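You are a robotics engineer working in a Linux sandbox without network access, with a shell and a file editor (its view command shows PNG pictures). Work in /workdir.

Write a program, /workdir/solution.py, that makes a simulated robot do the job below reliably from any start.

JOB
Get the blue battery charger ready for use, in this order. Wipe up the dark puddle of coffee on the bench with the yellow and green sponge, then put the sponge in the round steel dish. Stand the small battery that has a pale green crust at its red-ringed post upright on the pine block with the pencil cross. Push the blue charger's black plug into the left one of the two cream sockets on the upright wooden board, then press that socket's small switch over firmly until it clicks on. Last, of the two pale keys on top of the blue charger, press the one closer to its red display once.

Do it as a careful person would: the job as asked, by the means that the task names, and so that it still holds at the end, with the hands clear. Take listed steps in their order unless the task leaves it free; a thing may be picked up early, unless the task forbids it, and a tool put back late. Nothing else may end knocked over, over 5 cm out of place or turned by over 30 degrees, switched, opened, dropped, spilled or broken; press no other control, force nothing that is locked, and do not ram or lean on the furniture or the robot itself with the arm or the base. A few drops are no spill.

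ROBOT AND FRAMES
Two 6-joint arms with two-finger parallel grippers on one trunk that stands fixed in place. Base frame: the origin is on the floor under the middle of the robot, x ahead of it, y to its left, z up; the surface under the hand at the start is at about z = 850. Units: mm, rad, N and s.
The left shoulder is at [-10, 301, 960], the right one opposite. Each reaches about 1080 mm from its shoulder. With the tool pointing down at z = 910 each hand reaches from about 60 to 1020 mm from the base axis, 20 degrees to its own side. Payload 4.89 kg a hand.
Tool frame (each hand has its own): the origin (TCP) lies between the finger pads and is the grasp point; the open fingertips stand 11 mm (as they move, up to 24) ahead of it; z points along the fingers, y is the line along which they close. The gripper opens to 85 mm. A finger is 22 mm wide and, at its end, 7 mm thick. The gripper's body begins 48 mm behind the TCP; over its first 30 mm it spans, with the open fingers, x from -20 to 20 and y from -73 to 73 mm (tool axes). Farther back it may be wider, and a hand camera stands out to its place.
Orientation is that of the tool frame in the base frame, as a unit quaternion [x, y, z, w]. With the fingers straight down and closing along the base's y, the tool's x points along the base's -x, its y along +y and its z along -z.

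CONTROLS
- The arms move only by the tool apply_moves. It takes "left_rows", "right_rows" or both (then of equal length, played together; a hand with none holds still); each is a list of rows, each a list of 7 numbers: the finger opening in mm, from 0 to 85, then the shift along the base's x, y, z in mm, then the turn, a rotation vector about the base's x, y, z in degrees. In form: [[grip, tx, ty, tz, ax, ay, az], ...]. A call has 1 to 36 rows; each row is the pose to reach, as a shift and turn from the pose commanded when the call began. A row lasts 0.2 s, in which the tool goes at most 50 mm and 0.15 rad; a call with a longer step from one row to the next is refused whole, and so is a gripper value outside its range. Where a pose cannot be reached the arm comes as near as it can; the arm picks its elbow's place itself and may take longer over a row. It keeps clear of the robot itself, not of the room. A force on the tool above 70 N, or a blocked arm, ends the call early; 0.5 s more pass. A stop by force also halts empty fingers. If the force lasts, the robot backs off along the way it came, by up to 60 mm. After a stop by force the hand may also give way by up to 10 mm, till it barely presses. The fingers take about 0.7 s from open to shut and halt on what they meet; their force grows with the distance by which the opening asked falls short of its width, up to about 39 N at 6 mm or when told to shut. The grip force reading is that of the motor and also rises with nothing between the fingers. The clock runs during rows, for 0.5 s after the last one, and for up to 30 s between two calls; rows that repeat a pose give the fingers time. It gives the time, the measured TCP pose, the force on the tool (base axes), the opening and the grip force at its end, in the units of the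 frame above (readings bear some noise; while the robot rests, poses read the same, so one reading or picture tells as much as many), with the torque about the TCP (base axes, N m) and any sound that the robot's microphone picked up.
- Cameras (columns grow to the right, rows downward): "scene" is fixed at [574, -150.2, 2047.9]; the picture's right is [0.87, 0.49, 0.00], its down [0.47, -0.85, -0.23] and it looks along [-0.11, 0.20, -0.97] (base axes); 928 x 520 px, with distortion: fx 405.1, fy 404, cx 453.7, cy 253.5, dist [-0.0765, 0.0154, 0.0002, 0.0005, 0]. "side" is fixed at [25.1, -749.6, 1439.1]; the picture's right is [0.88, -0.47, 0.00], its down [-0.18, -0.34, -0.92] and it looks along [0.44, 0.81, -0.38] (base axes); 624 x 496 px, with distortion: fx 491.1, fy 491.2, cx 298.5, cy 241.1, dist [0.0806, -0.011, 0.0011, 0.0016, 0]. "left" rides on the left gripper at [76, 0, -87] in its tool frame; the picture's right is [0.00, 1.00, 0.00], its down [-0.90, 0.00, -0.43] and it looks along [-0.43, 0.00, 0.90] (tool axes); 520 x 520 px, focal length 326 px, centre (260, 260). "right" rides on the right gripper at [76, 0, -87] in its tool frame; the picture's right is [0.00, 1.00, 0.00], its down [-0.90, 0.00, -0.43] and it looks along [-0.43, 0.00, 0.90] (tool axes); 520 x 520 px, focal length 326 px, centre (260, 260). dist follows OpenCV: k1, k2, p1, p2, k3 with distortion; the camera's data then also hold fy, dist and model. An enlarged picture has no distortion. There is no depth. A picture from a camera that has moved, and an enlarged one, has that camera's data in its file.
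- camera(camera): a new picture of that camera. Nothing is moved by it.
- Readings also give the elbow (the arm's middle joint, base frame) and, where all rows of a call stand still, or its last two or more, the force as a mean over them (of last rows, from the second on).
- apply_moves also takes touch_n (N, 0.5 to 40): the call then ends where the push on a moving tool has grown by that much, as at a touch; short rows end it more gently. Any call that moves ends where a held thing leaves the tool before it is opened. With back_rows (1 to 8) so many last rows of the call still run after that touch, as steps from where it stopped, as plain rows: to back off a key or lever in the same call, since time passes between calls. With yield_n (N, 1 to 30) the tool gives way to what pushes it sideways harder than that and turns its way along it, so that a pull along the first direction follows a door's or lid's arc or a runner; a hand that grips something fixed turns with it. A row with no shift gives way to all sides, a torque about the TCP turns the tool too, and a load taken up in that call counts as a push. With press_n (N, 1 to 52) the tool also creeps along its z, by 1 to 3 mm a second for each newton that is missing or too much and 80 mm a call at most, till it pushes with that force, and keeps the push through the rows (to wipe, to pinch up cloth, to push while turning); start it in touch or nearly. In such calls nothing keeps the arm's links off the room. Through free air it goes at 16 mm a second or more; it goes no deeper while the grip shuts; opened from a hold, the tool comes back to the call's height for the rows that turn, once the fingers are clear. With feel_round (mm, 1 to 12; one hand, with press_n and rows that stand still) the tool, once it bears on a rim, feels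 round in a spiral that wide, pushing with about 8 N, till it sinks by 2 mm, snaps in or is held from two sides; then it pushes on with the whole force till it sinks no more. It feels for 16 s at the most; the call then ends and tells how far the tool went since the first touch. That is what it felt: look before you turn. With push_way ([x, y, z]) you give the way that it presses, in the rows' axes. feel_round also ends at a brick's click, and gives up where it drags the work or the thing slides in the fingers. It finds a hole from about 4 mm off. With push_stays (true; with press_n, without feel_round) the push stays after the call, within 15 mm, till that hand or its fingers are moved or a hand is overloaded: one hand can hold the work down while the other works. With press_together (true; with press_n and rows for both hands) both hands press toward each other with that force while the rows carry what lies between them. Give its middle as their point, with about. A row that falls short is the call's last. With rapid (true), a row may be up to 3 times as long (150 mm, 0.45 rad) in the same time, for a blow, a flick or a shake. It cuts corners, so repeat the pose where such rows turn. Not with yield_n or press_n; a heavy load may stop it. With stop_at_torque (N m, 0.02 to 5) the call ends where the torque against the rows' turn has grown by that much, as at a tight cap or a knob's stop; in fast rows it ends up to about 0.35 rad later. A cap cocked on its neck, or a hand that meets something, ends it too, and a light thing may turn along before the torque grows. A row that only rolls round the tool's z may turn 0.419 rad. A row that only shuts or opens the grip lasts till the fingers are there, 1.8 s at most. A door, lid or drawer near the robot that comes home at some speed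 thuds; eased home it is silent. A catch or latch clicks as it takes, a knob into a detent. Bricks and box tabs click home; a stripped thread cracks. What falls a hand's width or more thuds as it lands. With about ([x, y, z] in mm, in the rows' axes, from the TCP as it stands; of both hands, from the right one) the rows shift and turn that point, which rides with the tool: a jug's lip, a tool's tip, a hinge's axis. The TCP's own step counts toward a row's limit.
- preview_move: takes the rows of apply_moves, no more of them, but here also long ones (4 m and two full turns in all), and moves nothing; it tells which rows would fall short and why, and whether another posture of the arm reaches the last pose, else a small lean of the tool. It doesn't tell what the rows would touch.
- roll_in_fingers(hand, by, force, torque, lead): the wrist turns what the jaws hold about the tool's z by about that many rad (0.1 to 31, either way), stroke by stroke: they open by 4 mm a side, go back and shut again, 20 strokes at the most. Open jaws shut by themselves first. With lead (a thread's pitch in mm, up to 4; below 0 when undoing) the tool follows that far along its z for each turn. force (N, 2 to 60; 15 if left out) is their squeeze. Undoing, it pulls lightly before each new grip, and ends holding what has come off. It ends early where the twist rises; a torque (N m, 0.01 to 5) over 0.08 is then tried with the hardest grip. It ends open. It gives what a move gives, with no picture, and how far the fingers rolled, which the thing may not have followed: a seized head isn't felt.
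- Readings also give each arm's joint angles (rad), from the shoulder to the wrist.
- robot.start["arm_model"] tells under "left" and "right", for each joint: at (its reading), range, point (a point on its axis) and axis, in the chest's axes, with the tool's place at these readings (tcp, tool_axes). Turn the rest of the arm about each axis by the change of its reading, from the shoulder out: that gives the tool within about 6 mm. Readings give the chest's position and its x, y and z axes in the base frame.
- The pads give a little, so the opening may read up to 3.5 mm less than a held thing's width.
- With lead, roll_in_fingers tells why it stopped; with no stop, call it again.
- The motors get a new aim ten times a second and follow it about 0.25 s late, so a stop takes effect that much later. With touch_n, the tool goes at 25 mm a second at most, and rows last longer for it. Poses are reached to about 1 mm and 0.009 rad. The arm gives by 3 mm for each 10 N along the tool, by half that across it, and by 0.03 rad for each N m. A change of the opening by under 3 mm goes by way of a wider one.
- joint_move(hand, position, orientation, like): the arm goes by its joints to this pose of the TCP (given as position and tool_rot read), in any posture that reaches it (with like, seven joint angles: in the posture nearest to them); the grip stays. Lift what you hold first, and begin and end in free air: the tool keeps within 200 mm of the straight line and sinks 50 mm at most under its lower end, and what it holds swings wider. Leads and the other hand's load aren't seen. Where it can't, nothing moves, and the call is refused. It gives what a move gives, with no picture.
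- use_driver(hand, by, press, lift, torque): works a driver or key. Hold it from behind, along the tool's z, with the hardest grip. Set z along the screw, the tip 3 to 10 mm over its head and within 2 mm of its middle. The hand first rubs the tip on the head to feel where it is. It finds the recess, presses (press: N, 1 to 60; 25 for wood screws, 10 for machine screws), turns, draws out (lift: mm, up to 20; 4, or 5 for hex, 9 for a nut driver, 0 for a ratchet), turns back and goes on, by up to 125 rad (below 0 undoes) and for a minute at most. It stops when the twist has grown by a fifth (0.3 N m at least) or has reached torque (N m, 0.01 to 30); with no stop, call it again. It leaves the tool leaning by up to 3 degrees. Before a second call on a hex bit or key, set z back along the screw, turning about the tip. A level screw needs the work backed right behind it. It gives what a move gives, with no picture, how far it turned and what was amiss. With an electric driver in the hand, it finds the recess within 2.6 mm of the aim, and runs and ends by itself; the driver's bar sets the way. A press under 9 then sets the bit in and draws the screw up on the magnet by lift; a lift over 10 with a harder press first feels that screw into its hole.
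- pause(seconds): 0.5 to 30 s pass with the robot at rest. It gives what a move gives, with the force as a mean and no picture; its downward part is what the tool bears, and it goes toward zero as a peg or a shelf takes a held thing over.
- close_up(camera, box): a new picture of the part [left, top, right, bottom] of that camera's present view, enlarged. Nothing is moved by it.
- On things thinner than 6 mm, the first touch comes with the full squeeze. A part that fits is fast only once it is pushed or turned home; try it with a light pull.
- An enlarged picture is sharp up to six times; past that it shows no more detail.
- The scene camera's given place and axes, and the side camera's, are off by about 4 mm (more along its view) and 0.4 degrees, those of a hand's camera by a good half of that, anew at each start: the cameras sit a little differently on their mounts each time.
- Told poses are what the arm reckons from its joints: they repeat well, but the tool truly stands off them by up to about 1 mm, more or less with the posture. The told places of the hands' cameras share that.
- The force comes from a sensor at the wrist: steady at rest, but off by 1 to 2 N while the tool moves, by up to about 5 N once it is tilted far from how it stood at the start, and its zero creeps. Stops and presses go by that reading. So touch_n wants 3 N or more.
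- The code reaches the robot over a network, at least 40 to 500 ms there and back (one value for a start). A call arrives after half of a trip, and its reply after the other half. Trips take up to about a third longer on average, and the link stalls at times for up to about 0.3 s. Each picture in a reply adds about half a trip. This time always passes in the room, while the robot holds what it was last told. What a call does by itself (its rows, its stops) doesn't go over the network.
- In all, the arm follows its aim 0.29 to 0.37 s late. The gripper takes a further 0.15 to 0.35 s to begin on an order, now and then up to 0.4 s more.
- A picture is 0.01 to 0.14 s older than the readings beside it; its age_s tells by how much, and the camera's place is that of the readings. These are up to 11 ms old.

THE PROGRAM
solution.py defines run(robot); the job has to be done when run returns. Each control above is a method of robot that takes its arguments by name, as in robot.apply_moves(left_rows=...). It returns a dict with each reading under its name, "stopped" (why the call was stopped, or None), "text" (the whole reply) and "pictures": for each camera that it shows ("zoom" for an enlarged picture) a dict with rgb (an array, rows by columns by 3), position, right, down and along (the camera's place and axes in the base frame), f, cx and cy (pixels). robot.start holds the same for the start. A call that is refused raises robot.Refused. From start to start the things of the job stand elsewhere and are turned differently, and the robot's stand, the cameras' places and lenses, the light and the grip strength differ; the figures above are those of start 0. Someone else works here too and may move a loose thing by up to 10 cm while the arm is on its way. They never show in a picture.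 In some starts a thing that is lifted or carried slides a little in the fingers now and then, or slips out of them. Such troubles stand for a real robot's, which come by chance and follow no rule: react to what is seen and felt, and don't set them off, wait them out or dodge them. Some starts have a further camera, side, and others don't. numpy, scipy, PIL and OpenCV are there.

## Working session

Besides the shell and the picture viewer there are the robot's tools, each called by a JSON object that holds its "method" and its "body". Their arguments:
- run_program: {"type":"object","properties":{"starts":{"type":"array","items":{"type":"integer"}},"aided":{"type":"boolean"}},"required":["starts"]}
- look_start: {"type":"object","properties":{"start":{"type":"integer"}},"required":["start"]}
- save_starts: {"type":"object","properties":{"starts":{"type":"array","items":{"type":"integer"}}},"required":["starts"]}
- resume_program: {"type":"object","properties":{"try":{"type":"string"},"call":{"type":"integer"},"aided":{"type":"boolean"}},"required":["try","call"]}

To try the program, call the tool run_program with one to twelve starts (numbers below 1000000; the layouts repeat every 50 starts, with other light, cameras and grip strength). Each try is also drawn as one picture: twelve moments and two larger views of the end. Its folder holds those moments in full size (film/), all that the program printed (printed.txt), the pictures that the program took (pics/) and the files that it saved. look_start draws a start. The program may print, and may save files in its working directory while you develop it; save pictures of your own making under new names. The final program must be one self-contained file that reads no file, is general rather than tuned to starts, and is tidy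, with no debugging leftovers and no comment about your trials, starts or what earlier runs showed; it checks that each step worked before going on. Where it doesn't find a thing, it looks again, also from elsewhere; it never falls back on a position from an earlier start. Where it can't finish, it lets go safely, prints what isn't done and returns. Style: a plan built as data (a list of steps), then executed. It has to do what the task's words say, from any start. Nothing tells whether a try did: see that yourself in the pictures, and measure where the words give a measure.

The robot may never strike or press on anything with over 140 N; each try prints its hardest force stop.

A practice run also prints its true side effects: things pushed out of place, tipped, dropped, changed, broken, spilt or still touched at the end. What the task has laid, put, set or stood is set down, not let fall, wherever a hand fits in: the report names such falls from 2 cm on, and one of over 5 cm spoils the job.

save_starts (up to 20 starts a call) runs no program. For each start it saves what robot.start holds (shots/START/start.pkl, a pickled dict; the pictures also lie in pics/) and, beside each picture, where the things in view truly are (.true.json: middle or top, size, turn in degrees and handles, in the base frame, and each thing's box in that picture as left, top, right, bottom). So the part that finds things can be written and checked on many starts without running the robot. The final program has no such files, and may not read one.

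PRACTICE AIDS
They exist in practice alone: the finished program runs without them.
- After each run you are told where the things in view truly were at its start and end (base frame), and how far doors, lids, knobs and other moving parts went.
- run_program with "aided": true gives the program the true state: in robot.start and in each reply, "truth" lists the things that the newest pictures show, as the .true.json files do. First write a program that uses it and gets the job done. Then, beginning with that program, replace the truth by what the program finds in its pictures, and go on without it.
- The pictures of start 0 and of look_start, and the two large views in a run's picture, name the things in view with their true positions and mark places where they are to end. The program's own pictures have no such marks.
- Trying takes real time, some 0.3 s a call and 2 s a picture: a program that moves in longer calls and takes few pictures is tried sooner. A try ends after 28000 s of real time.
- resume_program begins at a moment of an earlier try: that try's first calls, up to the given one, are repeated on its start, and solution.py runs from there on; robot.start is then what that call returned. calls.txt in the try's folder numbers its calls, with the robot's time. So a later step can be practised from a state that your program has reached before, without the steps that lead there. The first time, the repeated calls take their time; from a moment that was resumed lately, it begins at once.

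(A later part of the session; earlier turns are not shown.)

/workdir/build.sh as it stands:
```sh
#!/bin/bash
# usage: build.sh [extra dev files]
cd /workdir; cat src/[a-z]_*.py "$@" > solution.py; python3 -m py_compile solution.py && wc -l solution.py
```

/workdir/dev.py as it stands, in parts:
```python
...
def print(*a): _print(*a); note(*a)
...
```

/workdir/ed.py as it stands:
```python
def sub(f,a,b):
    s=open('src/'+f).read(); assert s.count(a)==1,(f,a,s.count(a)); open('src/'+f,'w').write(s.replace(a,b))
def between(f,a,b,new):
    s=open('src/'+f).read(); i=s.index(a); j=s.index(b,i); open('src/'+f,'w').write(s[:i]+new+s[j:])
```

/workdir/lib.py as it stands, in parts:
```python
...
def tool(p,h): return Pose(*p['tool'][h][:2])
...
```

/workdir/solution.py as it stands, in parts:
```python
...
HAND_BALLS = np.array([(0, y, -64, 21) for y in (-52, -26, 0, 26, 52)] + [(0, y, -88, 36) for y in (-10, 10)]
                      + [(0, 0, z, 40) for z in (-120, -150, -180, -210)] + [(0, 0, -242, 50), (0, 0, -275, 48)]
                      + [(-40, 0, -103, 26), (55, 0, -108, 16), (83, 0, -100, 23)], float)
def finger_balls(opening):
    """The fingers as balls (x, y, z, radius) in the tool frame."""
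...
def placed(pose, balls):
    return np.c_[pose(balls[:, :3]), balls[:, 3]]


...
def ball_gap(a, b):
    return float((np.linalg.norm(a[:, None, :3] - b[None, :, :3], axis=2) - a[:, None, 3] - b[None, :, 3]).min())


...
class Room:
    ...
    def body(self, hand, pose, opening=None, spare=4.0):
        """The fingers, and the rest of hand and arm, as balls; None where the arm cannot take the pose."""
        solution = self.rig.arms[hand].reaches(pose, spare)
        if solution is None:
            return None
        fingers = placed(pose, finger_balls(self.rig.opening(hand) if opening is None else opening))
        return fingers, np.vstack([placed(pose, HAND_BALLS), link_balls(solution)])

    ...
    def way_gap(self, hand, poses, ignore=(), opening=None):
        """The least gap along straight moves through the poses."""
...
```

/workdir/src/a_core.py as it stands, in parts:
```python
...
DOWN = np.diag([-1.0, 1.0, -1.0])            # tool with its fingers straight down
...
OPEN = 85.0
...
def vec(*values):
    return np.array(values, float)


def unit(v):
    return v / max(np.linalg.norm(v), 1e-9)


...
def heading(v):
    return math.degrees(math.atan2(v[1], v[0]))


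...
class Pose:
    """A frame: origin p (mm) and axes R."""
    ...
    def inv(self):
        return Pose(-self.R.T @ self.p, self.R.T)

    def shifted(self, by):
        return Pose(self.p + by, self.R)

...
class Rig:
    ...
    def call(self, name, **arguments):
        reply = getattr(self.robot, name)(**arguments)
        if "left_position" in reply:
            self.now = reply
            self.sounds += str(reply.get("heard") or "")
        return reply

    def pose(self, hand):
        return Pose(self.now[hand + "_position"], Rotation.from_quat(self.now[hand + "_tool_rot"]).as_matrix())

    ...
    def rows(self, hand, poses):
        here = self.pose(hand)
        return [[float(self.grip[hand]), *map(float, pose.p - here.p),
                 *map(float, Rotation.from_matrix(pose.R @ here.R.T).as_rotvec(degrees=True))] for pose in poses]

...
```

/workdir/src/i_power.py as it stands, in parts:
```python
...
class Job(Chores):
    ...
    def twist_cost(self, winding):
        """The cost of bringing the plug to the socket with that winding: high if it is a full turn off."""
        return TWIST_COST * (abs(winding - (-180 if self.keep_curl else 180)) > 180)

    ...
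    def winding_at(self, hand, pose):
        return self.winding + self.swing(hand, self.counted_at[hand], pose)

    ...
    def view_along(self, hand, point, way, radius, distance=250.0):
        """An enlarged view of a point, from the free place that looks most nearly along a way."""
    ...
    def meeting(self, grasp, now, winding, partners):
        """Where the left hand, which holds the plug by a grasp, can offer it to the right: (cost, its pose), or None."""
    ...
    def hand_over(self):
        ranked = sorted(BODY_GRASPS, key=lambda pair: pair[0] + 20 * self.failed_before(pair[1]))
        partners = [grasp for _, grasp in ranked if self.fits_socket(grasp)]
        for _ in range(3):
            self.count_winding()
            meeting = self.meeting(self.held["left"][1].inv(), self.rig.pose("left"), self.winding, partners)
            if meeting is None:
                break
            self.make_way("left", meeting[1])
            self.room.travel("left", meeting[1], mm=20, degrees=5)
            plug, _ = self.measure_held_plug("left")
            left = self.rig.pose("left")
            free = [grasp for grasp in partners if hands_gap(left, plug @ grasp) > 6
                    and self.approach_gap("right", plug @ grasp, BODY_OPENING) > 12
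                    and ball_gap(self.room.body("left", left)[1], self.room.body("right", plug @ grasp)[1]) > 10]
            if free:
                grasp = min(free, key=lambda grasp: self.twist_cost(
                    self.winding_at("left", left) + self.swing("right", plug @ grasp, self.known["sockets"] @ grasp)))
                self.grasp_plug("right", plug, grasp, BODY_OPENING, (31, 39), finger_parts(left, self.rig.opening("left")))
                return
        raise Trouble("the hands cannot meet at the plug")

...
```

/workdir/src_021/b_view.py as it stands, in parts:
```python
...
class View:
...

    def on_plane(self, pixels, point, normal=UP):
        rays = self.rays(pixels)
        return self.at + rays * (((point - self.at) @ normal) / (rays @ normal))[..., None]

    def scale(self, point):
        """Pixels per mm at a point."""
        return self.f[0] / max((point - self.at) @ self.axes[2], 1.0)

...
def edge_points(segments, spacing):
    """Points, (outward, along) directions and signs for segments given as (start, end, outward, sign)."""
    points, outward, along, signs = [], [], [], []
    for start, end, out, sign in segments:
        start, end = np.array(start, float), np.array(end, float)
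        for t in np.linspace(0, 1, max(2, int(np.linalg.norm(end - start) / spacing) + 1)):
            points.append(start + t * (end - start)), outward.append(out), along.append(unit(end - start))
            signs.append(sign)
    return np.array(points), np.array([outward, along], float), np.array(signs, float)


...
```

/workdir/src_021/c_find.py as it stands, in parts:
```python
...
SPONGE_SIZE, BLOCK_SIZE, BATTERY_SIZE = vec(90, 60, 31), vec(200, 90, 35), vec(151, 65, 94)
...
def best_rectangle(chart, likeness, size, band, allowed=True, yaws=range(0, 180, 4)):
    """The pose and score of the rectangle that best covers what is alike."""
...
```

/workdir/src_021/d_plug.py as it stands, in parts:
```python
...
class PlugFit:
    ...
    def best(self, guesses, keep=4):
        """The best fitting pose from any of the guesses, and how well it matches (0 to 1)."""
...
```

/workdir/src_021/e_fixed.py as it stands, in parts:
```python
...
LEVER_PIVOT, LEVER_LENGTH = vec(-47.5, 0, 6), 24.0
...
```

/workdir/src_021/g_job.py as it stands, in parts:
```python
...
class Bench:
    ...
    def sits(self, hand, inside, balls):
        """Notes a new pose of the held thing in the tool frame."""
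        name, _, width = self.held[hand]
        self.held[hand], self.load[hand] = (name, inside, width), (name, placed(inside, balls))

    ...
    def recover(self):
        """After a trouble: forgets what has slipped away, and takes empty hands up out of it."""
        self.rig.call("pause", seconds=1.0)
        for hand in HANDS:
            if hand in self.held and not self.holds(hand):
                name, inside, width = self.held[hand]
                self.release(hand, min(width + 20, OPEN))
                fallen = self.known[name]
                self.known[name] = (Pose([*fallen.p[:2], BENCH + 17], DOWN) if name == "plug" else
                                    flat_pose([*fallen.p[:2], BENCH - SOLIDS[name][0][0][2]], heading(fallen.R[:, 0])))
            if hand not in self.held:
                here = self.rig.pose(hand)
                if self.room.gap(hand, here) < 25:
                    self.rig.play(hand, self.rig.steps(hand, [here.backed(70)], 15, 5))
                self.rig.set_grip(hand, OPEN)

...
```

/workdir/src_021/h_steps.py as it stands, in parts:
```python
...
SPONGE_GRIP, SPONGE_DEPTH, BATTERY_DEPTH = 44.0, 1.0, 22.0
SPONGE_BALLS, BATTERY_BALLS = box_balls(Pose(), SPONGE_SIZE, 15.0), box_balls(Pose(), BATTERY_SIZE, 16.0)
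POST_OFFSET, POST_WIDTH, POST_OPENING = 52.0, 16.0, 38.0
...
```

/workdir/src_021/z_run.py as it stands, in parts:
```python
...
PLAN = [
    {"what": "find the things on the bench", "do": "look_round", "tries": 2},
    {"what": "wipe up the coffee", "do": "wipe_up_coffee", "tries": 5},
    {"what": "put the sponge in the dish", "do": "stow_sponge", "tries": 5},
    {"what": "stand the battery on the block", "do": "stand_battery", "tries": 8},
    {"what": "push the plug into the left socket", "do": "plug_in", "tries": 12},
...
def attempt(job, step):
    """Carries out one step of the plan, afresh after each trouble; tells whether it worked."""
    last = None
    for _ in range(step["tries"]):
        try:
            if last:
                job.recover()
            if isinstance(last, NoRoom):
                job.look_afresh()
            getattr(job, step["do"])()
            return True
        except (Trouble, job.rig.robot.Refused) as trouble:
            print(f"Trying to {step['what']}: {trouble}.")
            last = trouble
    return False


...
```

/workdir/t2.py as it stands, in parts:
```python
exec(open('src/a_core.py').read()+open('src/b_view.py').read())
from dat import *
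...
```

```bash
cd /workdir && cat src/c_find.py src/e_fixed.py
```

```text
# ---------------------------------------------------------------- finding things on the bench

BENCH = 850.0
BENCH_AREA = (vec(450, 60, BENCH), (280, 700))      # middle and half sizes of the part within reach
SPONGE_SIZE, BLOCK_SIZE, BATTERY_SIZE = vec(90, 60, 31), vec(200, 90, 35), vec(151, 65, 94)
DISH_RADIUS, DISH_HEIGHT, DISH_FLOOR = 74.0, 42.0, 14.0
CRUST_OFFSET = 22.5         # from the battery's middle


def ramp(values, low, high):
    return np.clip((values - low) / (high - low), 0, 1)


def flat_pose(point, yaw):
    return Pose(point, turn("z", yaw))


def chart_at(view, height, area):
    middle, half = area
    return Chart(view, Pose([middle[0], middle[1], height]), half, 2.5 if np.max(half) > 250 else 1.6)


def shape_scores(chart, likeness, depth, band):
    """How well a shape fits at each place: alike within, unlike around. depth: mm inside its outline, as a kernel."""
    score, shown = 0, 1
    for part, wanted in (((depth > 1) & (depth < 2 * band), likeness), ((depth < -2) & (depth > -band), 1 - likeness)):
        kernel = part.astype(np.float32) / part.sum()
        seen, hits = (cv2.filter2D(image.astype(np.float32), -1, kernel, borderType=cv2.BORDER_CONSTANT)
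                      for image in (chart.seen, wanted * chart.seen))
        score, shown = score + hits / np.maximum(seen, 0.05), np.minimum(shown, seen)
    return (score - 1) * ramp(shown, 0.05, 0.4) * (0.9 + 0.1 * shown)


def kernel_grid(chart, radius):
    span = np.arange(-int(radius / chart.mm), int(radius / chart.mm) + 1) * chart.mm
    return np.meshgrid(span, span, indexing="ij")


def best_rectangle(chart, likeness, size, band, allowed=True, yaws=range(0, 180, 4)):
    """The pose and score of the rectangle that best covers what is alike."""
    x, y = kernel_grid(chart, np.hypot(*size[:2]) / 2 + band)
    best = (-1.0, None)
    for yaw in yaws:
        c, s = turn("z", yaw)[:2, 0]
        depth = np.minimum(size[0] / 2 - np.abs(c * x + s * y), size[1] / 2 - np.abs(c * y - s * x))
        scores = shape_scores(chart, likeness, depth, band) * allowed
        at = np.unravel_index(scores.argmax(), scores.shape)
        if scores[at] > best[0]:
            best = (float(scores[at]), flat_pose(chart.points[at], yaw))
    return best


def snap_box(view, top, size, sign, silhouette):
    """Refines the pose of a box's top face on its edges; with silhouette, a side in view counts by its foot."""
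    eye, segments = top.inv()(view.at), []
    for axis in (0, 1):
        for side in (-1, 1):
            out, along = side * np.eye(3)[axis], np.eye(3)[1 - axis]
            middle = out * size[axis] / 2
            if silhouette and (eye - middle) @ out > 0:
                middle = middle - UP * size[2]
            half = along * (size[1 - axis] / 2 - 9)
            segments.append((middle - half, middle + half, out, sign))
    points, ways, signs = edge_points(segments, 3.0)

    def outline(values):
        pose = flat_pose([values[0], values[1], top.p[2]], values[2])
        return pose(points), ways @ pose.R.T, signs
    reach = max(4.0, 6 * view.scale(top.p))
    values, share = snap(view, outline, [*top.p[:2], heading(top.R[:, 0])], (reach, 0.6 * reach, 3, 2), [8, 8, 8])
    return flat_pose([values[0], values[1], top.p[2]], values[2]), share


def blobs(chart, mask, thinnest, sizes):
    """The patches of a mask, without its thin parts, whose areas (square mm) lie within the sizes."""
    labels, count = ndimage.label(cv2.morphologyEx((mask & chart.seen).astype(np.uint8), cv2.MORPH_OPEN,
                                                   disc(thinnest / 2 / chart.mm)))
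    areas = np.bincount(labels.ravel(), minlength=count + 1) * chart.mm ** 2
    return [labels == label for label in range(1, count + 1) if sizes[0] < areas[label] < sizes[1]]


def greenness(chart):
    return ramp(chart.tint[..., 1] / (chart.tint[..., 0] + 0.02), 1.7, 2.1) * (chart.rgb[..., 1] > 1.1 * chart.rgb[..., 2])


def find_sponge(view, area, floor=BENCH):
    """Like the other finders: (score, pose of the top face), or None."""
    chart = chart_at(view, floor + SPONGE_SIZE[2], area)
    red, green, blue = np.moveaxis(chart.tint + 0.02, -1, 0)
    yellowness = ramp(green / red, 1.25, 1.4) * ramp(green / blue, 0.95, 1.15) * ramp(green, 1.2, 1.6)
    for likeness in (greenness(chart), yellowness):
        score, top = best_rectangle(chart, likeness, SPONGE_SIZE, band=10.0)
        if score > 0.62:
            return score, snap_box(view, top, SPONGE_SIZE - [1, 1, 0], 0, False)[0]
    return None


def sponge_slide(view, top):
    """How far along its length a held sponge sits from a pose, judged by its end under the camera; None if unseen."""
    toward = np.sign(top.inv()(view.at)[0])
    chart = Chart(view, top, (110, 70), 1.0)
    strip = slice(58, 83)
    green = (greenness(chart)[:, strip].mean(1) > 0.5)[::int(toward)]
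    seen = chart.seen[:, strip].all(1)[::int(toward)]
    ends = np.flatnonzero(green[:-1] & seen[1:] & ~green[1:] & ndimage.binary_opening(green, np.ones(12))[:-1])
    return toward * (ends[-1] - 110 + 0.5 - SPONGE_SIZE[0] / 2) if len(ends) else None


def find_block(view, area):
    chart = chart_at(view, BENCH + BLOCK_SIZE[2], area)
    red, green, blue = np.moveaxis(chart.tint + 0.02, -1, 0)
    around = cv2.blur(np.clip(green, 0.5, 1.4) * chart.seen, (121, 121)) / (cv2.blur(chart.seen * 1.0, (121, 121)) + 1e-3)
    likeness = (ramp(green / (0.6 * around + 0.4), 1.05, 1.45) * ramp(green / red, 1.02, 1.12)
                * ramp(blue / red, 2.3, 1.9) * ramp(green / red, 1.7, 1.5))
    score, top = best_rectangle(chart, likeness, BLOCK_SIZE, band=16.0)
    if score < 0.4:
        return None
    top, share = snap_box(view, top, BLOCK_SIZE, 0, True)
    return (score, top) if share > 0.55 else None


def find_battery(view, area, floor=BENCH):
    """The black battery whose pale green crust lies between its middle and a red ring."""
    chart = chart_at(view, floor + BATTERY_SIZE[2], area)
    red, green, blue = np.moveaxis(chart.tint + 0.02, -1, 0)
    black, reds = blackness(chart.rgb, chart.wood), (red > 1.7 * green) & (red > 0.7)
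    greenish = (chart.rgb[..., 1] > chart.rgb[..., 2] * 1.06) & (green > 1.45 * red)
    found = []
    for brightness in (1.15, 1.7, 2.3):
        for crust in blobs(chart, (green > brightness) & (green > 1.3 * red) & (blue > 1.6 * red), 8, (500, 1500)):
            away = ndimage.distance_transform_edt(~crust) * chart.mm
            collar = reds & (away < 15)
            if min((greenish & crust).sum() / 120, collar.sum() / 25) * chart.mm ** 2 < 1:
                continue
            if black[(away > 3) & (away < 11)].mean() < 0.3:
                continue
            spot = chart.points[crust].mean(0)
            way = unit(spot - chart.points[collar].mean(0))
            likeness = fill_glints(black | (away < 5) | (reds & (away < 30)), 900 / chart.mm ** 2)
            allowed = np.linalg.norm(chart.points - spot - CRUST_OFFSET * way, axis=-1) < 15
            score, top = best_rectangle(chart, likeness * 1.0, BATTERY_SIZE, 10.0, allowed, heading(way) + np.arange(-32, 33, 4))
            found.append((score, top @ Pose([top.inv()(spot)[0] + CRUST_OFFSET, 0, 0])))
    score, top = max(found, key=lambda pair: pair[0], default=(0.0, None))
    return (0.5 + 0.5 * score, snap_box(view, top, BATTERY_SIZE, 1, True)[0]) if score > 0.4 else None


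def battery_sag(view, top):
    """How far below a pose the top of a held battery shows, judged by its long edges under the camera."""
    toward, sags = np.sign(top.inv()(view.at)[0]), np.arange(-3.0, 32.0)
    edges = np.array([(toward * x, side, 0) for x in range(22, 66, 2) for side in (-1, 1)], float)
    tones = log_tones(view).mean(2)
    inner, outer = (sample(tones, view.project(top(edges * [1, BATTERY_SIZE[1] / 2 + out, 0] - sags[:, None, None] * UP)))
                    for out in (-1.2, 1.2))
    return float(sags[np.minimum(outer - inner, 0.4).sum(1).argmax()])


def fit_rim(view, near):
    """The dish's rim, by its edge alone, within a finger's width of a point: (share seen, pose), or None."""
    out = np.c_[ring(1.0, 120), np.zeros(120)]
    ways = np.array([out, np.cross(UP, out)])
    tones, span = log_tones(view), np.arange(-16, 17, 1.5)
    places = near + np.stack(np.meshgrid(span, span, [0]), -1).reshape(-1, 1, 3)
    inner, outer = (sample(tones, view.project(places + radius * out)) for radius in (DISH_RADIUS - 1, DISH_RADIUS + 3))
    contrast = np.minimum(np.abs(inner - outer).mean(-1), 0.4) * view.sees(places + DISH_RADIUS * out)
    rough = places[contrast.sum(1).argmax(), 0]
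    reach = max(4.0, 2.5 * view.scale(rough))
    values, share = snap(view, lambda v: (vec(*v, rough[2]) + DISH_RADIUS * out, ways, np.zeros(120)),
                         rough[:2], (reach, 0.7 * reach), [5, 5], max(1.2, 0.9 * view.scale(rough)))
    return (share, Pose([*values, rough[2]])) if share > 0.45 else None


def find_dish(view, area):
    chart = chart_at(view, BENCH + DISH_HEIGHT, area)
    red, green, blue = np.moveaxis(chart.tint + 0.02, -1, 0)
    steel = np.maximum(ramp(blue / red, 1.2, 1.65) * ramp(blue, 0.7, 1.1), greenness(chart))
    x, y = kernel_grid(chart, DISH_RADIUS + 24)
    scores = shape_scores(chart, steel, DISH_RADIUS - np.hypot(x, y), 24.0)
    peaks, found = (scores == ndimage.maximum_filter(scores, int(80 / chart.mm))) & (scores > 0.4), []
    for score, point in zip(scores[peaks], chart.points[peaks]):
        rim = fit_rim(view, point)
        if rim:
            shown = view.sees(rim[1](np.c_[ring(DISH_RADIUS), np.zeros(48)])).mean()
            found.append((float(score * (0.5 + 0.5 * shown)), rim[1]))
    return max(found, key=lambda pair: pair[0], default=None)


def wetness(chart):
    """Where the bench shows the deep red-brown of coffee."""
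    red, green, blue = np.moveaxis(cv2.GaussianBlur(chart.tint.astype(np.float32), (0, 0), 1.0 / chart.mm) + 0.02, -1, 0)
    return (blue < 0.6 * red) & (green < 0.84 * red) & (green > 0.42 * red) & (green < 0.8) & (red > 0.3) & chart.seen


def beads(chart):
    """Where small drops of coffee show: much darker and redder than the bench just around them."""
    rgb = cv2.GaussianBlur(chart.rgb, (0, 0), 0.7 / chart.mm)
    around = cv2.medianBlur(rgb.astype(np.uint8), 2 * int(16 / chart.mm) + 1)
    red, green, blue = np.moveaxis((rgb + 2) / (around + 2.0), -1, 0)
    on_wood = (np.abs(np.log(around[..., 1] / chart.wood[1] + 0.01)) < 0.6) & (around[..., 0] > 1.2 * around[..., 1])
    return (green < 0.66) & (blue < 0.76 * red) & (green < 0.92 * red) & (red > 0.35) & on_wood & chart.seen


def find_puddle(view, area):
    """(score, pose at its middle, its points), or None."""
    chart = chart_at(view, BENCH, area)
    wet = wetness(chart).astype(np.uint8)
    cores = cv2.morphologyEx(wet, cv2.MORPH_OPEN, disc(7 / chart.mm))
    labels, count = ndimage.label(cv2.morphologyEx(cores, cv2.MORPH_CLOSE, disc(10 / chart.mm)))
    best = None
    for label in range(1, count + 1):
        blob = labels == label
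        away = ndimage.distance_transform_edt(~blob) * chart.mm
        size = blob.sum() * chart.mm ** 2
        around = (away > 4) & (away < 14) & chart.seen
        if not 1200 < size < 20000 or not around.any():
            continue
        blue = chart.tint[..., 2]
        score = (1 - np.median(blue[blob]) / np.median(blue[around])) * min(1.0, size / 3500)
        if score > 0.25 and (best is None or score > best[0]):
            points = chart.points[blob | ((away < 8) & (wet > 0))]
            best = (float(score), Pose((points.min(0) + points.max(0)) / 2), points)
    return best


def find_plugs(view, area, height=BENCH + 26):
    """Places of round black things of the plug's size that lie free, as (score, point), the likeliest first."""
    chart = chart_at(view, height, area)
    black = fill_glints(blackness(chart.rgb, chart.wood), 200 / chart.mm ** 2)
    x, y = kernel_grid(chart, 38)
    radius = np.hypot(x, y)
    scores = shape_scores(chart, black * 1.0, np.where(radius < 20, 17 - radius, np.minimum(0, 22 - radius)), 11.0)
    peaks = (scores == ndimage.maximum_filter(scores, int(40 / chart.mm))) & (scores > 0.45) & chart.seen
    return sorted(zip(scores[peaks].tolist(), chart.points[peaks]), key=lambda found: -found[0])


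def stray_things(view, point, half):
    """Points of the leads, and of small pale things, that lie round a point on the bench."""
    chart = Chart(view, Pose([*point[:2], BENCH + 10]), half, 1.5)
    red, green, _ = np.moveaxis(chart.tint + 0.02, -1, 0)
    leads = blobs(chart, blackness(chart.rgb, chart.wood), 2, (90, 1e6))
    bits = blobs(chart, (green > 1.6) & (red > 1.3), 15, (250, 1200))
    return [np.vstack([chart.points[blob][::5] for blob in found] + [np.full((1, 3), 9e3)]) for found in (leads, bits)]


# ---------------------------------------------------------------- the sockets and the charger
# Socket frame: the frame of a plug that sits fully home in it.

FACING = np.array([[0.0, 0.0, 1.0], [0.0, 1.0, 0.0], [-1.0, 0.0, 0.0]])
SOCKET_HEIGHT, SOCKET_PITCH = BENCH + 135.5, 100.0
LEVER_PIVOT, LEVER_LENGTH = vec(-47.5, 0, 6), 24.0
KEY_HEIGHT = BENCH + 92
MARK_MM = 0.4


def creaminess(view):
    rgb = cv2.GaussianBlur(view.rgb.astype(np.float32), (0, 0), 1.0)
    red, green, blue = np.moveaxis(rgb / wood_colour(rgb) + 0.02, -1, 0)
    return (ramp(green / red, 1.15, 1.3) * ramp(blue / red, 1.5, 1.8) * ramp(green, 1.1, 1.5)).astype(np.float32)


def find_sockets(view, area):
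    """The left one of two cream sockets that stand side by side."""
    middle, half = area[0], np.broadcast_to(area[1], 2)
    x, y = np.meshgrid(*(middle[k] + np.arange(-half[k], half[k], 5.0) for k in (0, 1)))
    places = np.stack([x.ravel(), y.ravel(), np.full(x.size, SOCKET_HEIGHT)], 1)
    places = places[view.sees(places) & view.sees(places - [0, SOCKET_PITCH, 0])]
    if len(places) == 0:
        return None
    on = np.r_[np.c_[ring(22, 8), np.zeros(8)], [(-56, -18, 8), (-56, 18, 8), (-68, -29, 26), (-68, 29, 26)]]
    off = np.array([(down, across, 36) for down in (-60, -30, 0, 30) for across in (-50, 50)]
                   + [(down, across, 36) for down in (-86, 100) for across in (-20, 0, 20)], float)
    cream, scores = creaminess(view), []
    for shift in (0, -SOCKET_PITCH):
        inside, outside = (sample(cream, view.project(places[:, None] + (points + [0, shift, 0]) @ FACING.T)).mean(1)
                           for points in (on, off))
        scores.append(inside - outside)
    score = np.minimum(*scores) + 0.2 * np.maximum(*scores)
    if score.max() < 0.65:
        return None
    return float(score.max()), Pose(places[score > score.max() - 0.03].mean(0), FACING)


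def find_slots(view, socket):
    """How clearly a socket's three slots show, and where their middle lies on the plane of its supposed face."""
    chart = Chart(view, socket, 44, 0.25)
    tone = np.log(chart.rgb.mean(2) + 25)
    dark = np.minimum(cv2.morphologyEx(tone, cv2.MORPH_BLACKHAT, disc(2.2 / chart.mm)), 0.45)
    pale = cv2.blur(((chart.rgb[..., 2] > 0.46 * chart.rgb[..., 0]) & chart.seen).astype(np.float32), (101, 101)) > 0.8
    x, y = kernel_grid(chart, 16)
    marks = []
    for px, py, angle in PINS:
        c, s = turn("z", angle)[:2, 0]
        along, across = np.abs(c * (x - px) + s * (y - py)), np.abs(c * (y - py) - s * (x - px))
        slot = ramp(along, 3.7, 3.1) * ramp(across, 1.3, 0.6)
        halo = ramp(along, 6.0, 5.5) * ramp(across, 3.5, 3.0) * np.maximum(along > 4.2, across > 1.8)
        marks.append(cv2.filter2D(dark, -1, (slot / slot.sum() - halo / halo.sum()).astype(np.float32)))
    scores = (np.min(marks, 0) + np.mean(marks, 0)) * pale
    if scores.max() < 0.08:
        return 0.0, None
    peak = np.array(np.unravel_index(scores.argmax(), scores.shape))
    top = np.argwhere(scores > 0.9 * scores.max())
    return float(scores.max()), chart.place(top[np.abs(top - peak).max(1) < 8].mean(0)[::-1])


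def crossing(views, points):
    """The point nearest to the lines from each camera through its point, and the largest miss."""
    across = [np.eye(3) - np.outer(ray, ray) for ray in (unit(point - view.at) for view, point in zip(views, points))]
    where = np.linalg.solve(sum(across), sum(a @ view.at for a, view in zip(across, views)))
    return where, max(np.linalg.norm(a @ (where - view.at)) for a, view in zip(across, views))


def find_charger(view, area):
    """The red display beside the blue half of the charger's top; x of the pose points away from the blue."""
    chart = chart_at(view, KEY_HEIGHT, area)
    red, green, blue = np.moveaxis(chart.rgb + 4, -1, 0)
    bluish = (blue > 1.3 * red) & (blue > 1.2 * green) & (blue > 45) & chart.seen
    reds, best = (red > 2.3 * green) & (red > 2.2 * blue) & (red > 70), None
    for blob in blobs(chart, fill_glints(reds, 500 / chart.mm ** 2), 13, (350, 1600)):
        middle, away = chart.points[blob].mean(0), ndimage.distance_transform_edt(~blob) * chart.mm
        near = bluish & (np.linalg.norm(chart.points - middle, axis=-1) < 130)
        alone = 0.3 + 0.7 * ramp(reds[(away > 3) & (away < 10)].mean(), 0.12, 0.02)
        score = min(1.0, near.sum() * chart.mm ** 2 / 12000) * alone
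        if score > 0.25 and (best is None or score > best[0]):
            best = (float(score), flat_pose(middle, heading(middle - chart.points[near].mean(0))))
    return best


def find_keys(view, display):
    """The middles of the two pale keys, the one nearer to the display first; or None."""
    chart = Chart(view, Pose([*display[:2], KEY_HEIGHT]), 125, 0.6)
    tone = cv2.morphologyEx(chart.rgb[..., 1], cv2.MORPH_OPEN, disc(3.5 / chart.mm))
    panel = np.median(tone[np.linalg.norm(chart.points - display, axis=-1) < 45])
    keys = []
    for blob in blobs(chart, (tone > 2.4 * panel) & (chart.tint[..., 1] > 1.1 * chart.tint[..., 0]), 5.5, (70, 330)):
        away = ndimage.distance_transform_edt(~blob) * chart.mm
        if (tone[(away > 2.5) & (away < 7)] < 0.6 * np.median(tone[blob])).mean() > 0.85:
            keys.append(chart.points[blob].mean(0))
    pairs = [(a, b) for a in keys for b in keys if 20 < np.linalg.norm(a - b) < 34
             and 35 < np.linalg.norm(a - display) < np.linalg.norm(b - display) - 12]
    return pairs[0] if len(pairs) == 1 else None


def display_marks(view, display):
    """The pale marks on the red display as a mask round its middle, empty while it is dark; None if it is not seen."""
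    chart = Chart(view, Pose([*display[:2], KEY_HEIGHT]), 50, MARK_MM)
    red, green, _ = np.moveaxis(chart.rgb + 4, -1, 0)
    glowing = cv2.morphologyEx((red > 2.3 * green).astype(np.uint8), cv2.MORPH_CLOSE, disc(5 / MARK_MM))
    panels = blobs(chart, glowing > 0, 13, (500, 1500))
    if len(panels) != 1:
        return None
    marks = ndimage.binary_erosion(panels[0], iterations=3) & (green > 0.55 * red)
    return ndimage.shift(marks, np.array(marks.shape) / 2 - np.argwhere(panels[0]).mean(0), order=0)


def marks_differ(a, b):
    """Whether either mask has a stroke that the other lacks."""
    return max((one & (ndimage.distance_transform_edt(~other) * MARK_MM > 1.1)).sum()
               for one, other in ((a, b), (b, a))) * MARK_MM ** 2 > 3
```

```bash
cd /workdir && python - <<'E'
from ed import *
between('b_view.py','    def on_plane(','    def scale(','')
sub('e_fixed.py','LEVER_PIVOT, LEVER_LENGTH = vec(-47.5, 0, 6), 24.0','LEVER_PIVOT = vec(-47.5, 0, 6)')
sub('c_find.py','''    red, green, blue = np.moveaxis(chart.tint + 0.02, -1, 0)
    steel''','''    red, _, blue = np.moveaxis(chart.tint + 0.02, -1, 0)
    steel''')
sub('g_job.py','name, inside, width = self.held[hand]\n                self.release','name, _, width = self.held[hand]\n                self.release')
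sub('b_view.py','''            points.append(start + t * (end - start)), outward.append(out), along.append(unit(end - start))
''','''            points.append(start + t * (end - start))
            outward.append(out)
            along.append(unit(end - start))
''')
E
./build.sh; python tidy.py; awk 'length>128{print FILENAME": "$0}' src/*.py; cat src/d_plug.py
```

```text
2349 solution.py
unused def run
undefined set()
longest [130, 130, 132, 133, 135, 138, 141, 149] 6
[]
src/a_core.py:             stopped = self.call("apply_moves", **{hand + "_rows": self.rows(hand, poses[first:first + 36])}, **options)["stopped"]
src/c_find.py:             score, top = best_rectangle(chart, likeness * 1.0, BATTERY_SIZE, 10.0, allowed, heading(way) + np.arange(-32, 33, 4))
src/d_plug.py:             stiffness = np.r_[[1 / 8.0 ** 2] * 3, [1 / 0.15 ** 2] * 3, np.ravel([(slack, slack, 0.2) for slack in self.slack]) ** -2.0]
src/h_steps.py:         gripped = np.vstack([BATTERY_BALLS, placed(Pose([0, 0, -BATTERY_DEPTH], DOWN), np.vstack([finger_balls(OPEN), HAND_BALLS]))])
src/h_steps.py:                 if min(gaps) > min(gaps[0], 4) - 2 and self.room.way_gap("right", [pinch, pinch.shifted(shift)], ("battery", "arm"), POST_WIDTH) > 4:
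src/i_power.py:         return [pose for _, pose in sorted(poses, key=lambda pair: pair[0] + abs(self.winding_at(hand, pair[1] @ inside.inv()) - wanted))]
src/i_power.py:                     views = [self.view_along("right", near, vec(*way), 62) for way in ((0.3, 1, -1), (1, 0, -1.2), (0.3, -1, -1))]
src/i_power.py:             plug, score = fit.best([guess.shifted(shift) for guess in guesses[:5] for shift in np.r_[7 * tool.R.T[::2], -7 * tool.R.T[::2]]])
src/i_power.py:                             options.append((extra + cost + self.twist_cost(winding + first + second), len(options), left, right))
src/i_power.py:             blocked = min(gaps) < min(gaps[0], 0) - 2 or self.room.way_gap("right", [pinch, pinch.shifted(shift)], ("plug",), 8) < 2
src/i_power.py:         """Holds the plug before the slots, measures both and closes in; gives the socket's frame as it shows beside the plug."""


# ---------------------------------------------------------------- the plug's shape and pose
# Plug frame: origin in the middle of its face, z along the pins, x toward the sleeve of the lead.

PLUG_MIDDLE = vec(0, 0, -12.7)
PIN_LENGTH = 16.7
PINS = ((9.1, 0.0, 0.0), (-3.9, 6.8, 30.0), (-3.9, -6.8, -30.0))     # x, y, turn


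def plug_parts(profile=((0, 17.3), (1.5, 18.1), (6, 18.25), (11, 18.2), (19.5, 16.8), (22, 15.6), (23.3, 13.5), (25.2, 7.0)),
               sleeve=((16, 6.85), (32, 5.1))):
    """The plug as convex parts: body, sleeve and three pins."""
    body = np.vstack([np.c_[ring(radius), np.full(48, -depth)] for depth, radius in profile])
    cone = np.vstack([np.c_[np.full(24, x), ring(radius, 24)] for x, radius in sleeve]) + PLUG_MIDDLE
    blade = corners((-3.15, -0.78, 0), (3.15, 0.78, PIN_LENGTH))
    return [body, cone] + [Pose((x, y, 0), turn("z", angle))(blade) for x, y, angle in PINS]


PLUG_PARTS = plug_parts()
LEAD_START = np.vstack([np.c_[np.full(12, x), ring(radius, 12)] for x, radius in ((30, 4.0), (44, 5.0))]) + PLUG_MIDDLE


def finger_parts(tool, opening):
    """Both fingers as convex parts in the base frame."""
    reach = tip_reach(opening)
    return [tool(corners((-11.5, side * (opening / 2 - 0.3), -60), (11.5, side * (opening / 2 + 14), reach + 0.5)))
            for side in (-1, 1)]


def inside_hull(pixels, hull, margin):
    edge = np.roll(hull, -1, 0) - hull
    outward = np.stack([edge[:, 1], -edge[:, 0]], 1) / np.maximum(np.linalg.norm(edge, axis=1), 1e-6)[:, None]
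    return (pixels @ outward.T - (hull * outward).sum(1)).max(1) < margin


def plug_outline(view, plug, blockers, with_pins):
    """Points of the plug's visible outline (plug frame), their outward normals in the picture, and their part."""
    scale = view.scale(plug.p)
    hulls, orders = [], []
    for solid in [plug(part) for part in PLUG_PARTS + [LEAD_START]] + blockers:
        pixels = view.project(solid)
        orders.append(cv2.convexHull(pixels.astype(np.float32), returnPoints=False)[:, 0])
        hulls.append(pixels[orders[-1]])
    points, normals, labels = [], [], []
    for index in range(len(PLUG_PARTS) if with_pins else 2):
        hull, solid = hulls[index], PLUG_PARTS[index][orders[index]]
        edge = np.roll(hull, -1, 0) - hull
        length = np.maximum(np.linalg.norm(edge, axis=1), 1e-6)
        begin = np.r_[0, np.cumsum(length)]
        along = np.arange(0.3 * scale, begin[-1], scale * (1.4 if index == 0 else 1.0))
        k = np.searchsorted(begin, along, side="right") - 1
        share = ((along - begin[k]) / length[k])[:, None]
        pixels = hull[k] + share * edge[k]
        keep = sample(view.clear, pixels, cv2.INTER_NEAREST) > 0
        for other, cover in enumerate(hulls):
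            if other != index:
                keep &= ~inside_hull(pixels, cover, 0.5 * scale)
        points.append((solid[k] + share * (np.roll(solid, -1, 0)[k] - solid[k]))[keep])
        normals.append((np.stack([edge[k, 1], -edge[k, 0]], 1) / length[k, None])[keep])
        labels.append(np.full(keep.sum(), index))
    return np.vstack(points), np.vstack(normals), np.concatenate(labels)


class PlugFit:
    """Fits the plug's outline to several views.

    Each view has offsets of its own (mm): two by which it is off, within its slack, and one by which its edges spread."""

    def __init__(self, views, blockers=(), slack=None):
        self.views, self.blockers = views, list(blockers)
        self.tones = [log_tones(view) for view in views]
        self.slack = slack or [1.5] * len(views)

    def measure(self, index, plug, offset, reach, with_pins):
        view = self.views[index]
        seen = plug.shifted(offset[:2] @ view.axes[:2])
        points, normals, labels = plug_outline(view, seen, self.blockers, with_pins)
        scale = view.scale(plug.p)
        if len(points) == 0:
            return np.zeros((0, 3)), np.zeros((0, 3)), np.zeros(0), np.zeros(0), labels
        gaps, clarity = edge_offsets(self.tones[index], view.project(seen(points)), normals, max(reach * scale, 3.0),
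                                     (labels < 2).astype(float))
        rays = seen(points) - view.at
        depth = rays @ view.axes[2]
        across = normals @ view.axes[:2]
        across = across - view.axes[2] * ((across * rays).sum(1) / depth)[:, None]
        gaps = gaps * depth / view.f[0] - offset[2] * (labels < 2)
        return points @ plug.R.T, across, gaps, np.clip((clarity - 0.03) / 0.12, 0, 1), labels

    def refine(self, plug, reaches, offsets=None):
        count = len(self.views)
        offsets = np.zeros((count, 3)) if offsets is None else offsets.copy()
        for reach in reaches:
            rows, gaps, weights = [], [], []
            for index, view in enumerate(self.views):
                arms, across, gap, weight, labels = self.measure(index, plug, offsets[index], reach, reach < 1.3)
                row = np.zeros((len(gap), 6 + 3 * count))
                row[:, :6] = np.c_[across, np.cross(arms, across)]
                row[:, 6 + 3 * index:9 + 3 * index] = np.c_[across @ view.axes[:2].T, labels < 2]
                rows.append(row), gaps.append(gap), weights.append(weight * np.where(labels < 2, 1, 0.6))
            rows, gaps, weights = np.vstack(rows), np.concatenate(gaps), np.concatenate(weights)
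            noise = max(0.2 * reach, 0.12)
            stiffness = np.r_[[1 / 8.0 ** 2] * 3, [1 / 0.15 ** 2] * 3, np.ravel([(slack, slack, 0.2) for slack in self.slack]) ** -2.0]
            pull = np.r_[np.zeros(6), -offsets.ravel()] * stiffness
            step = np.zeros(rows.shape[1])
            for width in (3.0, 1.5, 1.0, 1.0):
                w = 0.25 * weights / (1 + ((gaps - rows @ step) / (width * noise)) ** 2) / noise ** 2
                step = np.linalg.solve((rows.T * w) @ rows + np.diag(stiffness), (rows.T * w) @ gaps + pull)
            plug, offsets = plug.nudged(step), offsets + step[6:].reshape(count, 3)
        return plug, offsets

    def match(self, plug, offsets):
        """The share of the outline that lies on edges: of the body, the sleeve and the pins."""
        hits, labels = [], []
        for index in range(len(self.views)):
            _, _, gaps, weights, label = self.measure(index, plug, offsets[index], 1.2, True)
            hits.append(weights * np.exp(-0.5 * (gaps / 0.3) ** 2)), labels.append(np.minimum(label, 2))
        hits, labels = np.concatenate(hits), np.concatenate(labels)
        return np.array([(hits[labels == part].sum() + prior) / ((labels == part).sum() + 10)
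                         for part, prior in enumerate((0, 3, 4))])

    def best(self, guesses, keep=4):
        """The best fitting pose from any of the guesses, and how well it matches (0 to 1)."""
        def rated(found):
            return [(float(self.match(*f) @ [0.65, 0.2, 0.15]), k, f) for k, f in enumerate(found)]
        rough = sorted(rated([self.refine(guess, (4.0, 3.0, 2.0, 1.5)) for guess in guesses]), reverse=True)
        fine = rated([self.refine(f[0], (1.5, 1.5, 1.2, 1.0, 0.8, 0.8), f[1]) for _, _, f in rough[:keep]])
        score, _, (plug, self.offsets) = max(fine)
        return plug, score


def plug_shift(view, plug, blockers=()):
    """How far, across the line of sight, the plug shows from where it should be; None if it is not there."""
    fit = PlugFit([view], blockers, [3.0])
    seen, offsets = fit.refine(plug, (4.0, 3.0, 2.0, 1.5, 1.0))
    across = view.axes[:2]
    shift = (offsets[0, :2] + across @ (seen(PLUG_MIDDLE) - plug(PLUG_MIDDLE))) @ across
    return shift if fit.match(seen, offsets)[0] > 0.4 else None


def black_depth(view, point):
    """For each pixel, how deep (mm) it lies within something black."""
    scale = view.scale(point)
    rgb = cv2.GaussianBlur(view.rgb.astype(np.float32), (0, 0), 0.3 * scale)
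    mask = cv2.morphologyEx(blackness(rgb, wood_colour(rgb)).astype(np.uint8), cv2.MORPH_CLOSE, disc(0.8 * scale))
    mask = fill_glints(mask > 0, 250 * scale ** 2) & (view.clear > 0)
    return cv2.distanceTransform(np.pad(mask, 1).astype(np.uint8), cv2.DIST_L2, 5)[1:-1, 1:-1] / scale


def plug_guesses(views, near):
    """Poses to begin the fit from: the body's middle as seen, the sleeve along what sticks out of it, in any roll."""
    depths = [black_depth(view, near) for view in views]
    span = np.arange(-30, 31, 1.5)
    grid = near + np.stack(np.meshgrid(span, span, span), -1).reshape(-1, 3)
    middle = grid[sum(sample(depth, view.project(grid)) for view, depth in zip(views, depths)).argmax()]
    ways = np.array([turn("z", a) @ turn("y", e)[:, 0] for a in range(0, 360, 4) for e in range(-60, 46, 7)])
    reach = ways[:, None] * np.arange(21, 32, 2)[:, None]
    votes, guesses = 0, []
    for view, depth in zip(views, depths):
        sticks_out = np.linalg.norm(np.cross(reach, unit(middle - view.at)), axis=-1) > 21.5
        votes = votes + (sticks_out * (np.minimum(sample(depth, view.project(middle + reach)), 5.0) - 1.0)).sum(1)
    enough = 0.25 * votes.max()
    while len(guesses) < 54 and votes.max() >= enough > 0:
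        way = ways[votes.argmax()]
        votes[ways @ way > 0.8] = 0
        side = unit(np.cross(-UP, way))
        upright = np.stack([way, side, np.cross(way, side)], 1)
        guesses += [Pose(middle, upright @ turn("x", roll)) @ Pose(-PLUG_MIDDLE) for roll in range(-180, 180, 20)]
    return guesses or [Pose(middle, DOWN) @ Pose(-PLUG_MIDDLE)]


def trace_lead(views, plug):
    """Frames along the lead, x pointing along it, as it is followed outward from the plug's sleeve."""
    depths = [black_depth(view, plug.p) for view in views]
    span = np.linspace(-0.3, 0.3, 11)
    bends = np.stack(np.meshgrid([1.0], span, span), -1).reshape(-1, 3)
    point, way, frames = plug(PLUG_MIDDLE + [31, 0, 0]), plug.R[:, 0], []
    for _ in range(10):
        side = unit(np.cross(UP, way))
        frames.append(Pose(point, np.stack([way, side, np.cross(way, side)], 1)))
        ways = bends @ frames[-1].R.T
        ahead = point + ways[:, None] * vec(6, 10, 14)[:, None]
        votes = sum(np.minimum(sample(depth, view.project(ahead)), 3.5).mean(1) for view, depth in zip(views, depths))
        if votes.max() < 1.6 * len(views):
            break
        way = unit(ways[(votes - 6 * (bends[:, 1:] ** 2).sum(1)).argmax()])
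        point = np.maximum(point + 9 * way, [-np.inf, -np.inf, BENCH + 4])
    return frames
```

```bash
cd /workdir && python - <<'E'
from ed import *
sub('a_core.py','''            stopped = self.call("apply_moves", **{hand + "_rows": self.rows(hand, poses[first:first + 36])}, **options)["stopped"]
''','''            options[hand + "_rows"] = self.rows(hand, poses[first:first + 36])
            stopped = self.call("apply_moves", **options)["stopped"]
''')
sub('c_find.py','''            score, top = best_rectangle(chart, likeness * 1.0, BATTERY_SIZE, 10.0, allowed, heading(way) + np.arange(-32, 33, 4))
''','''            yaws = heading(way) + np.arange(-32, 33, 4)
            score, top = best_rectangle(chart, likeness * 1.0, BATTERY_SIZE, 10.0, allowed, yaws)
''')
sub('d_plug.py','''            stiffness = np.r_[[1 / 8.0 ** 2] * 3, [1 / 0.15 ** 2] * 3, np.ravel([(slack, slack, 0.2) for slack in self.slack]) ** -2.0]
''','''            stiffness = np.r_[[8.0] * 3, [0.15] * 3, np.ravel([(slack, slack, 0.2) for slack in self.slack])] ** -2.0
''')
sub('d_plug.py','''                rows.append(row), gaps.append(gap), weights.append(weight * np.where(labels < 2, 1, 0.6))
''','''                rows.append(row)
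                gaps.append(gap)
                weights.append(weight * np.where(labels < 2, 1, 0.6))
''')
sub('d_plug.py','''            hits.append(weights * np.exp(-0.5 * (gaps / 0.3) ** 2)), labels.append(np.minimum(label, 2))
''','''            hits.append(weights * np.exp(-0.5 * (gaps / 0.3) ** 2))
            labels.append(np.minimum(label, 2))
''')
sub('h_steps.py','''        gripped = np.vstack([BATTERY_BALLS, placed(Pose([0, 0, -BATTERY_DEPTH], DOWN), np.vstack([finger_balls(OPEN), HAND_BALLS]))])
''','''        hand = placed(Pose([0, 0, -BATTERY_DEPTH], DOWN), np.vstack([finger_balls(OPEN), HAND_BALLS]))
        gripped = np.vstack([BATTERY_BALLS, hand])
''')
sub('h_steps.py','''                if min(gaps) > min(gaps[0], 4) - 2 and self.room.way_gap("right", [pinch, pinch.shifted(shift)], ("battery", "arm"), POST_WIDTH) > 4:
''','''                if (min(gaps) > min(gaps[0], 4) - 2
                        and self.room.way_gap("right", [pinch, pinch.shifted(shift)], ("battery", "arm"), POST_WIDTH) > 4):
''')
sub('i_power.py','''        return [pose for _, pose in sorted(poses, key=lambda pair: pair[0] + abs(self.winding_at(hand, pair[1] @ inside.inv()) - wanted))]
''','''        poses.sort(key=lambda pair: pair[0] + abs(self.winding_at(hand, pair[1] @ inside.inv()) - wanted))
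        return [pose for _, pose in poses]
''')
sub('i_power.py','''                    views = [self.view_along("right", near, vec(*way), 62) for way in ((0.3, 1, -1), (1, 0, -1.2), (0.3, -1, -1))]
''','''                    ways = vec(0.3, 1, -1), vec(1, 0, -1.2), vec(0.3, -1, -1)
                    views = [self.view_along("right", near, way, 62) for way in ways]
''')
sub('i_power.py','''            plug, score = fit.best([guess.shifted(shift) for guess in guesses[:5] for shift in np.r_[7 * tool.R.T[::2], -7 * tool.R.T[::2]]])
''','''            slides = [mm * tool.R[:, axis] for mm in (7, -7) for axis in (0, 2)]
            plug, score = fit.best([guess.shifted(slide) for guess in guesses[:5] for slide in slides])
''')
sub('i_power.py','''                            options.append((extra + cost + self.twist_cost(winding + first + second), len(options), left, right))
''','''                            cost += extra + self.twist_cost(winding + first + second)
                            options.append((cost, len(options), left, right))
''')
sub('i_power.py','''            blocked = min(gaps) < min(gaps[0], 0) - 2 or self.room.way_gap("right", [pinch, pinch.shifted(shift)], ("plug",), 8) < 2
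''','''            blocked = (min(gaps) < min(gaps[0], 0) - 2
                       or self.room.way_gap("right", [pinch, pinch.shifted(shift)], ("plug",), 8) < 2)
''')
sub('i_power.py','''"""Holds the plug before the slots, measures both and closes in; gives the socket's frame as it shows beside the plug."""''','''"""Holds the plug before the slots, measures both and closes in; gives the socket's frame as it shows there."""''')
sub('i_power.py','''            left = self.rig.pose("left")
            free =''','''            left, left_arm = self.rig.pose("left"), self.room.body("left", meeting[1])[1]
            free =''')
sub('i_power.py','''ball_gap(self.room.body("left", left)[1], self.room.body("right", plug @ grasp)[1]) > 10]''','''ball_gap(left_arm, self.room.body("right", plug @ grasp)[1]) > 10]''')
sub('z_run.py','''        except (Trouble, job.rig.robot.Refused) as trouble:
''','''        except Exception as trouble:        # also a refused call, or a fit that breaks down on a poor picture
''')
s=open('src/a_core.py').read()
open('src/a_core.py','w').write('''"""Gets the blue charger ready: wipes up the coffee, stows the sponge, stands the battery on its block, plugs in,
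switches on and presses the key. The job is the list PLAN at the end of this file. Units: mm, degrees, N."""

'''+s)
E
./build.sh; python tidy.py; python - <<'E'
import pickle,time
src=open('/workdir/solution.py').read(); ns={}; t=time.time(); exec(src,ns); print('loads',round(time.time()-t,2))
E
python t41.py 2>&1 | tail -5
```

```text
2364 solution.py
unused def run
undefined set()
longest [125, 125, 126, 126, 126, 127, 128, 128] 0
[]
loads 0.52
Traceback (most recent call last):
  File "/workdir/t41.py", line 13, in <module>
    print(J.fits_socket(inside.inv(),11,50),slant_of(H),J.rig.arms['right'].solve(H)['joints'].round(),J.rig.arms['right'].limits.round().tolist())
          ~~~~~~~~~~~~~^^^^^^^^^^^^^^^^^^^^
TypeError: Job.fits_socket() takes from 2 to 3 positional arguments but 4 were given
```

```bash
cd /workdir && rm -rf src_022 && cp -r src src_022 && ./build.sh dev.py
```

```text
2447 solution.py
```

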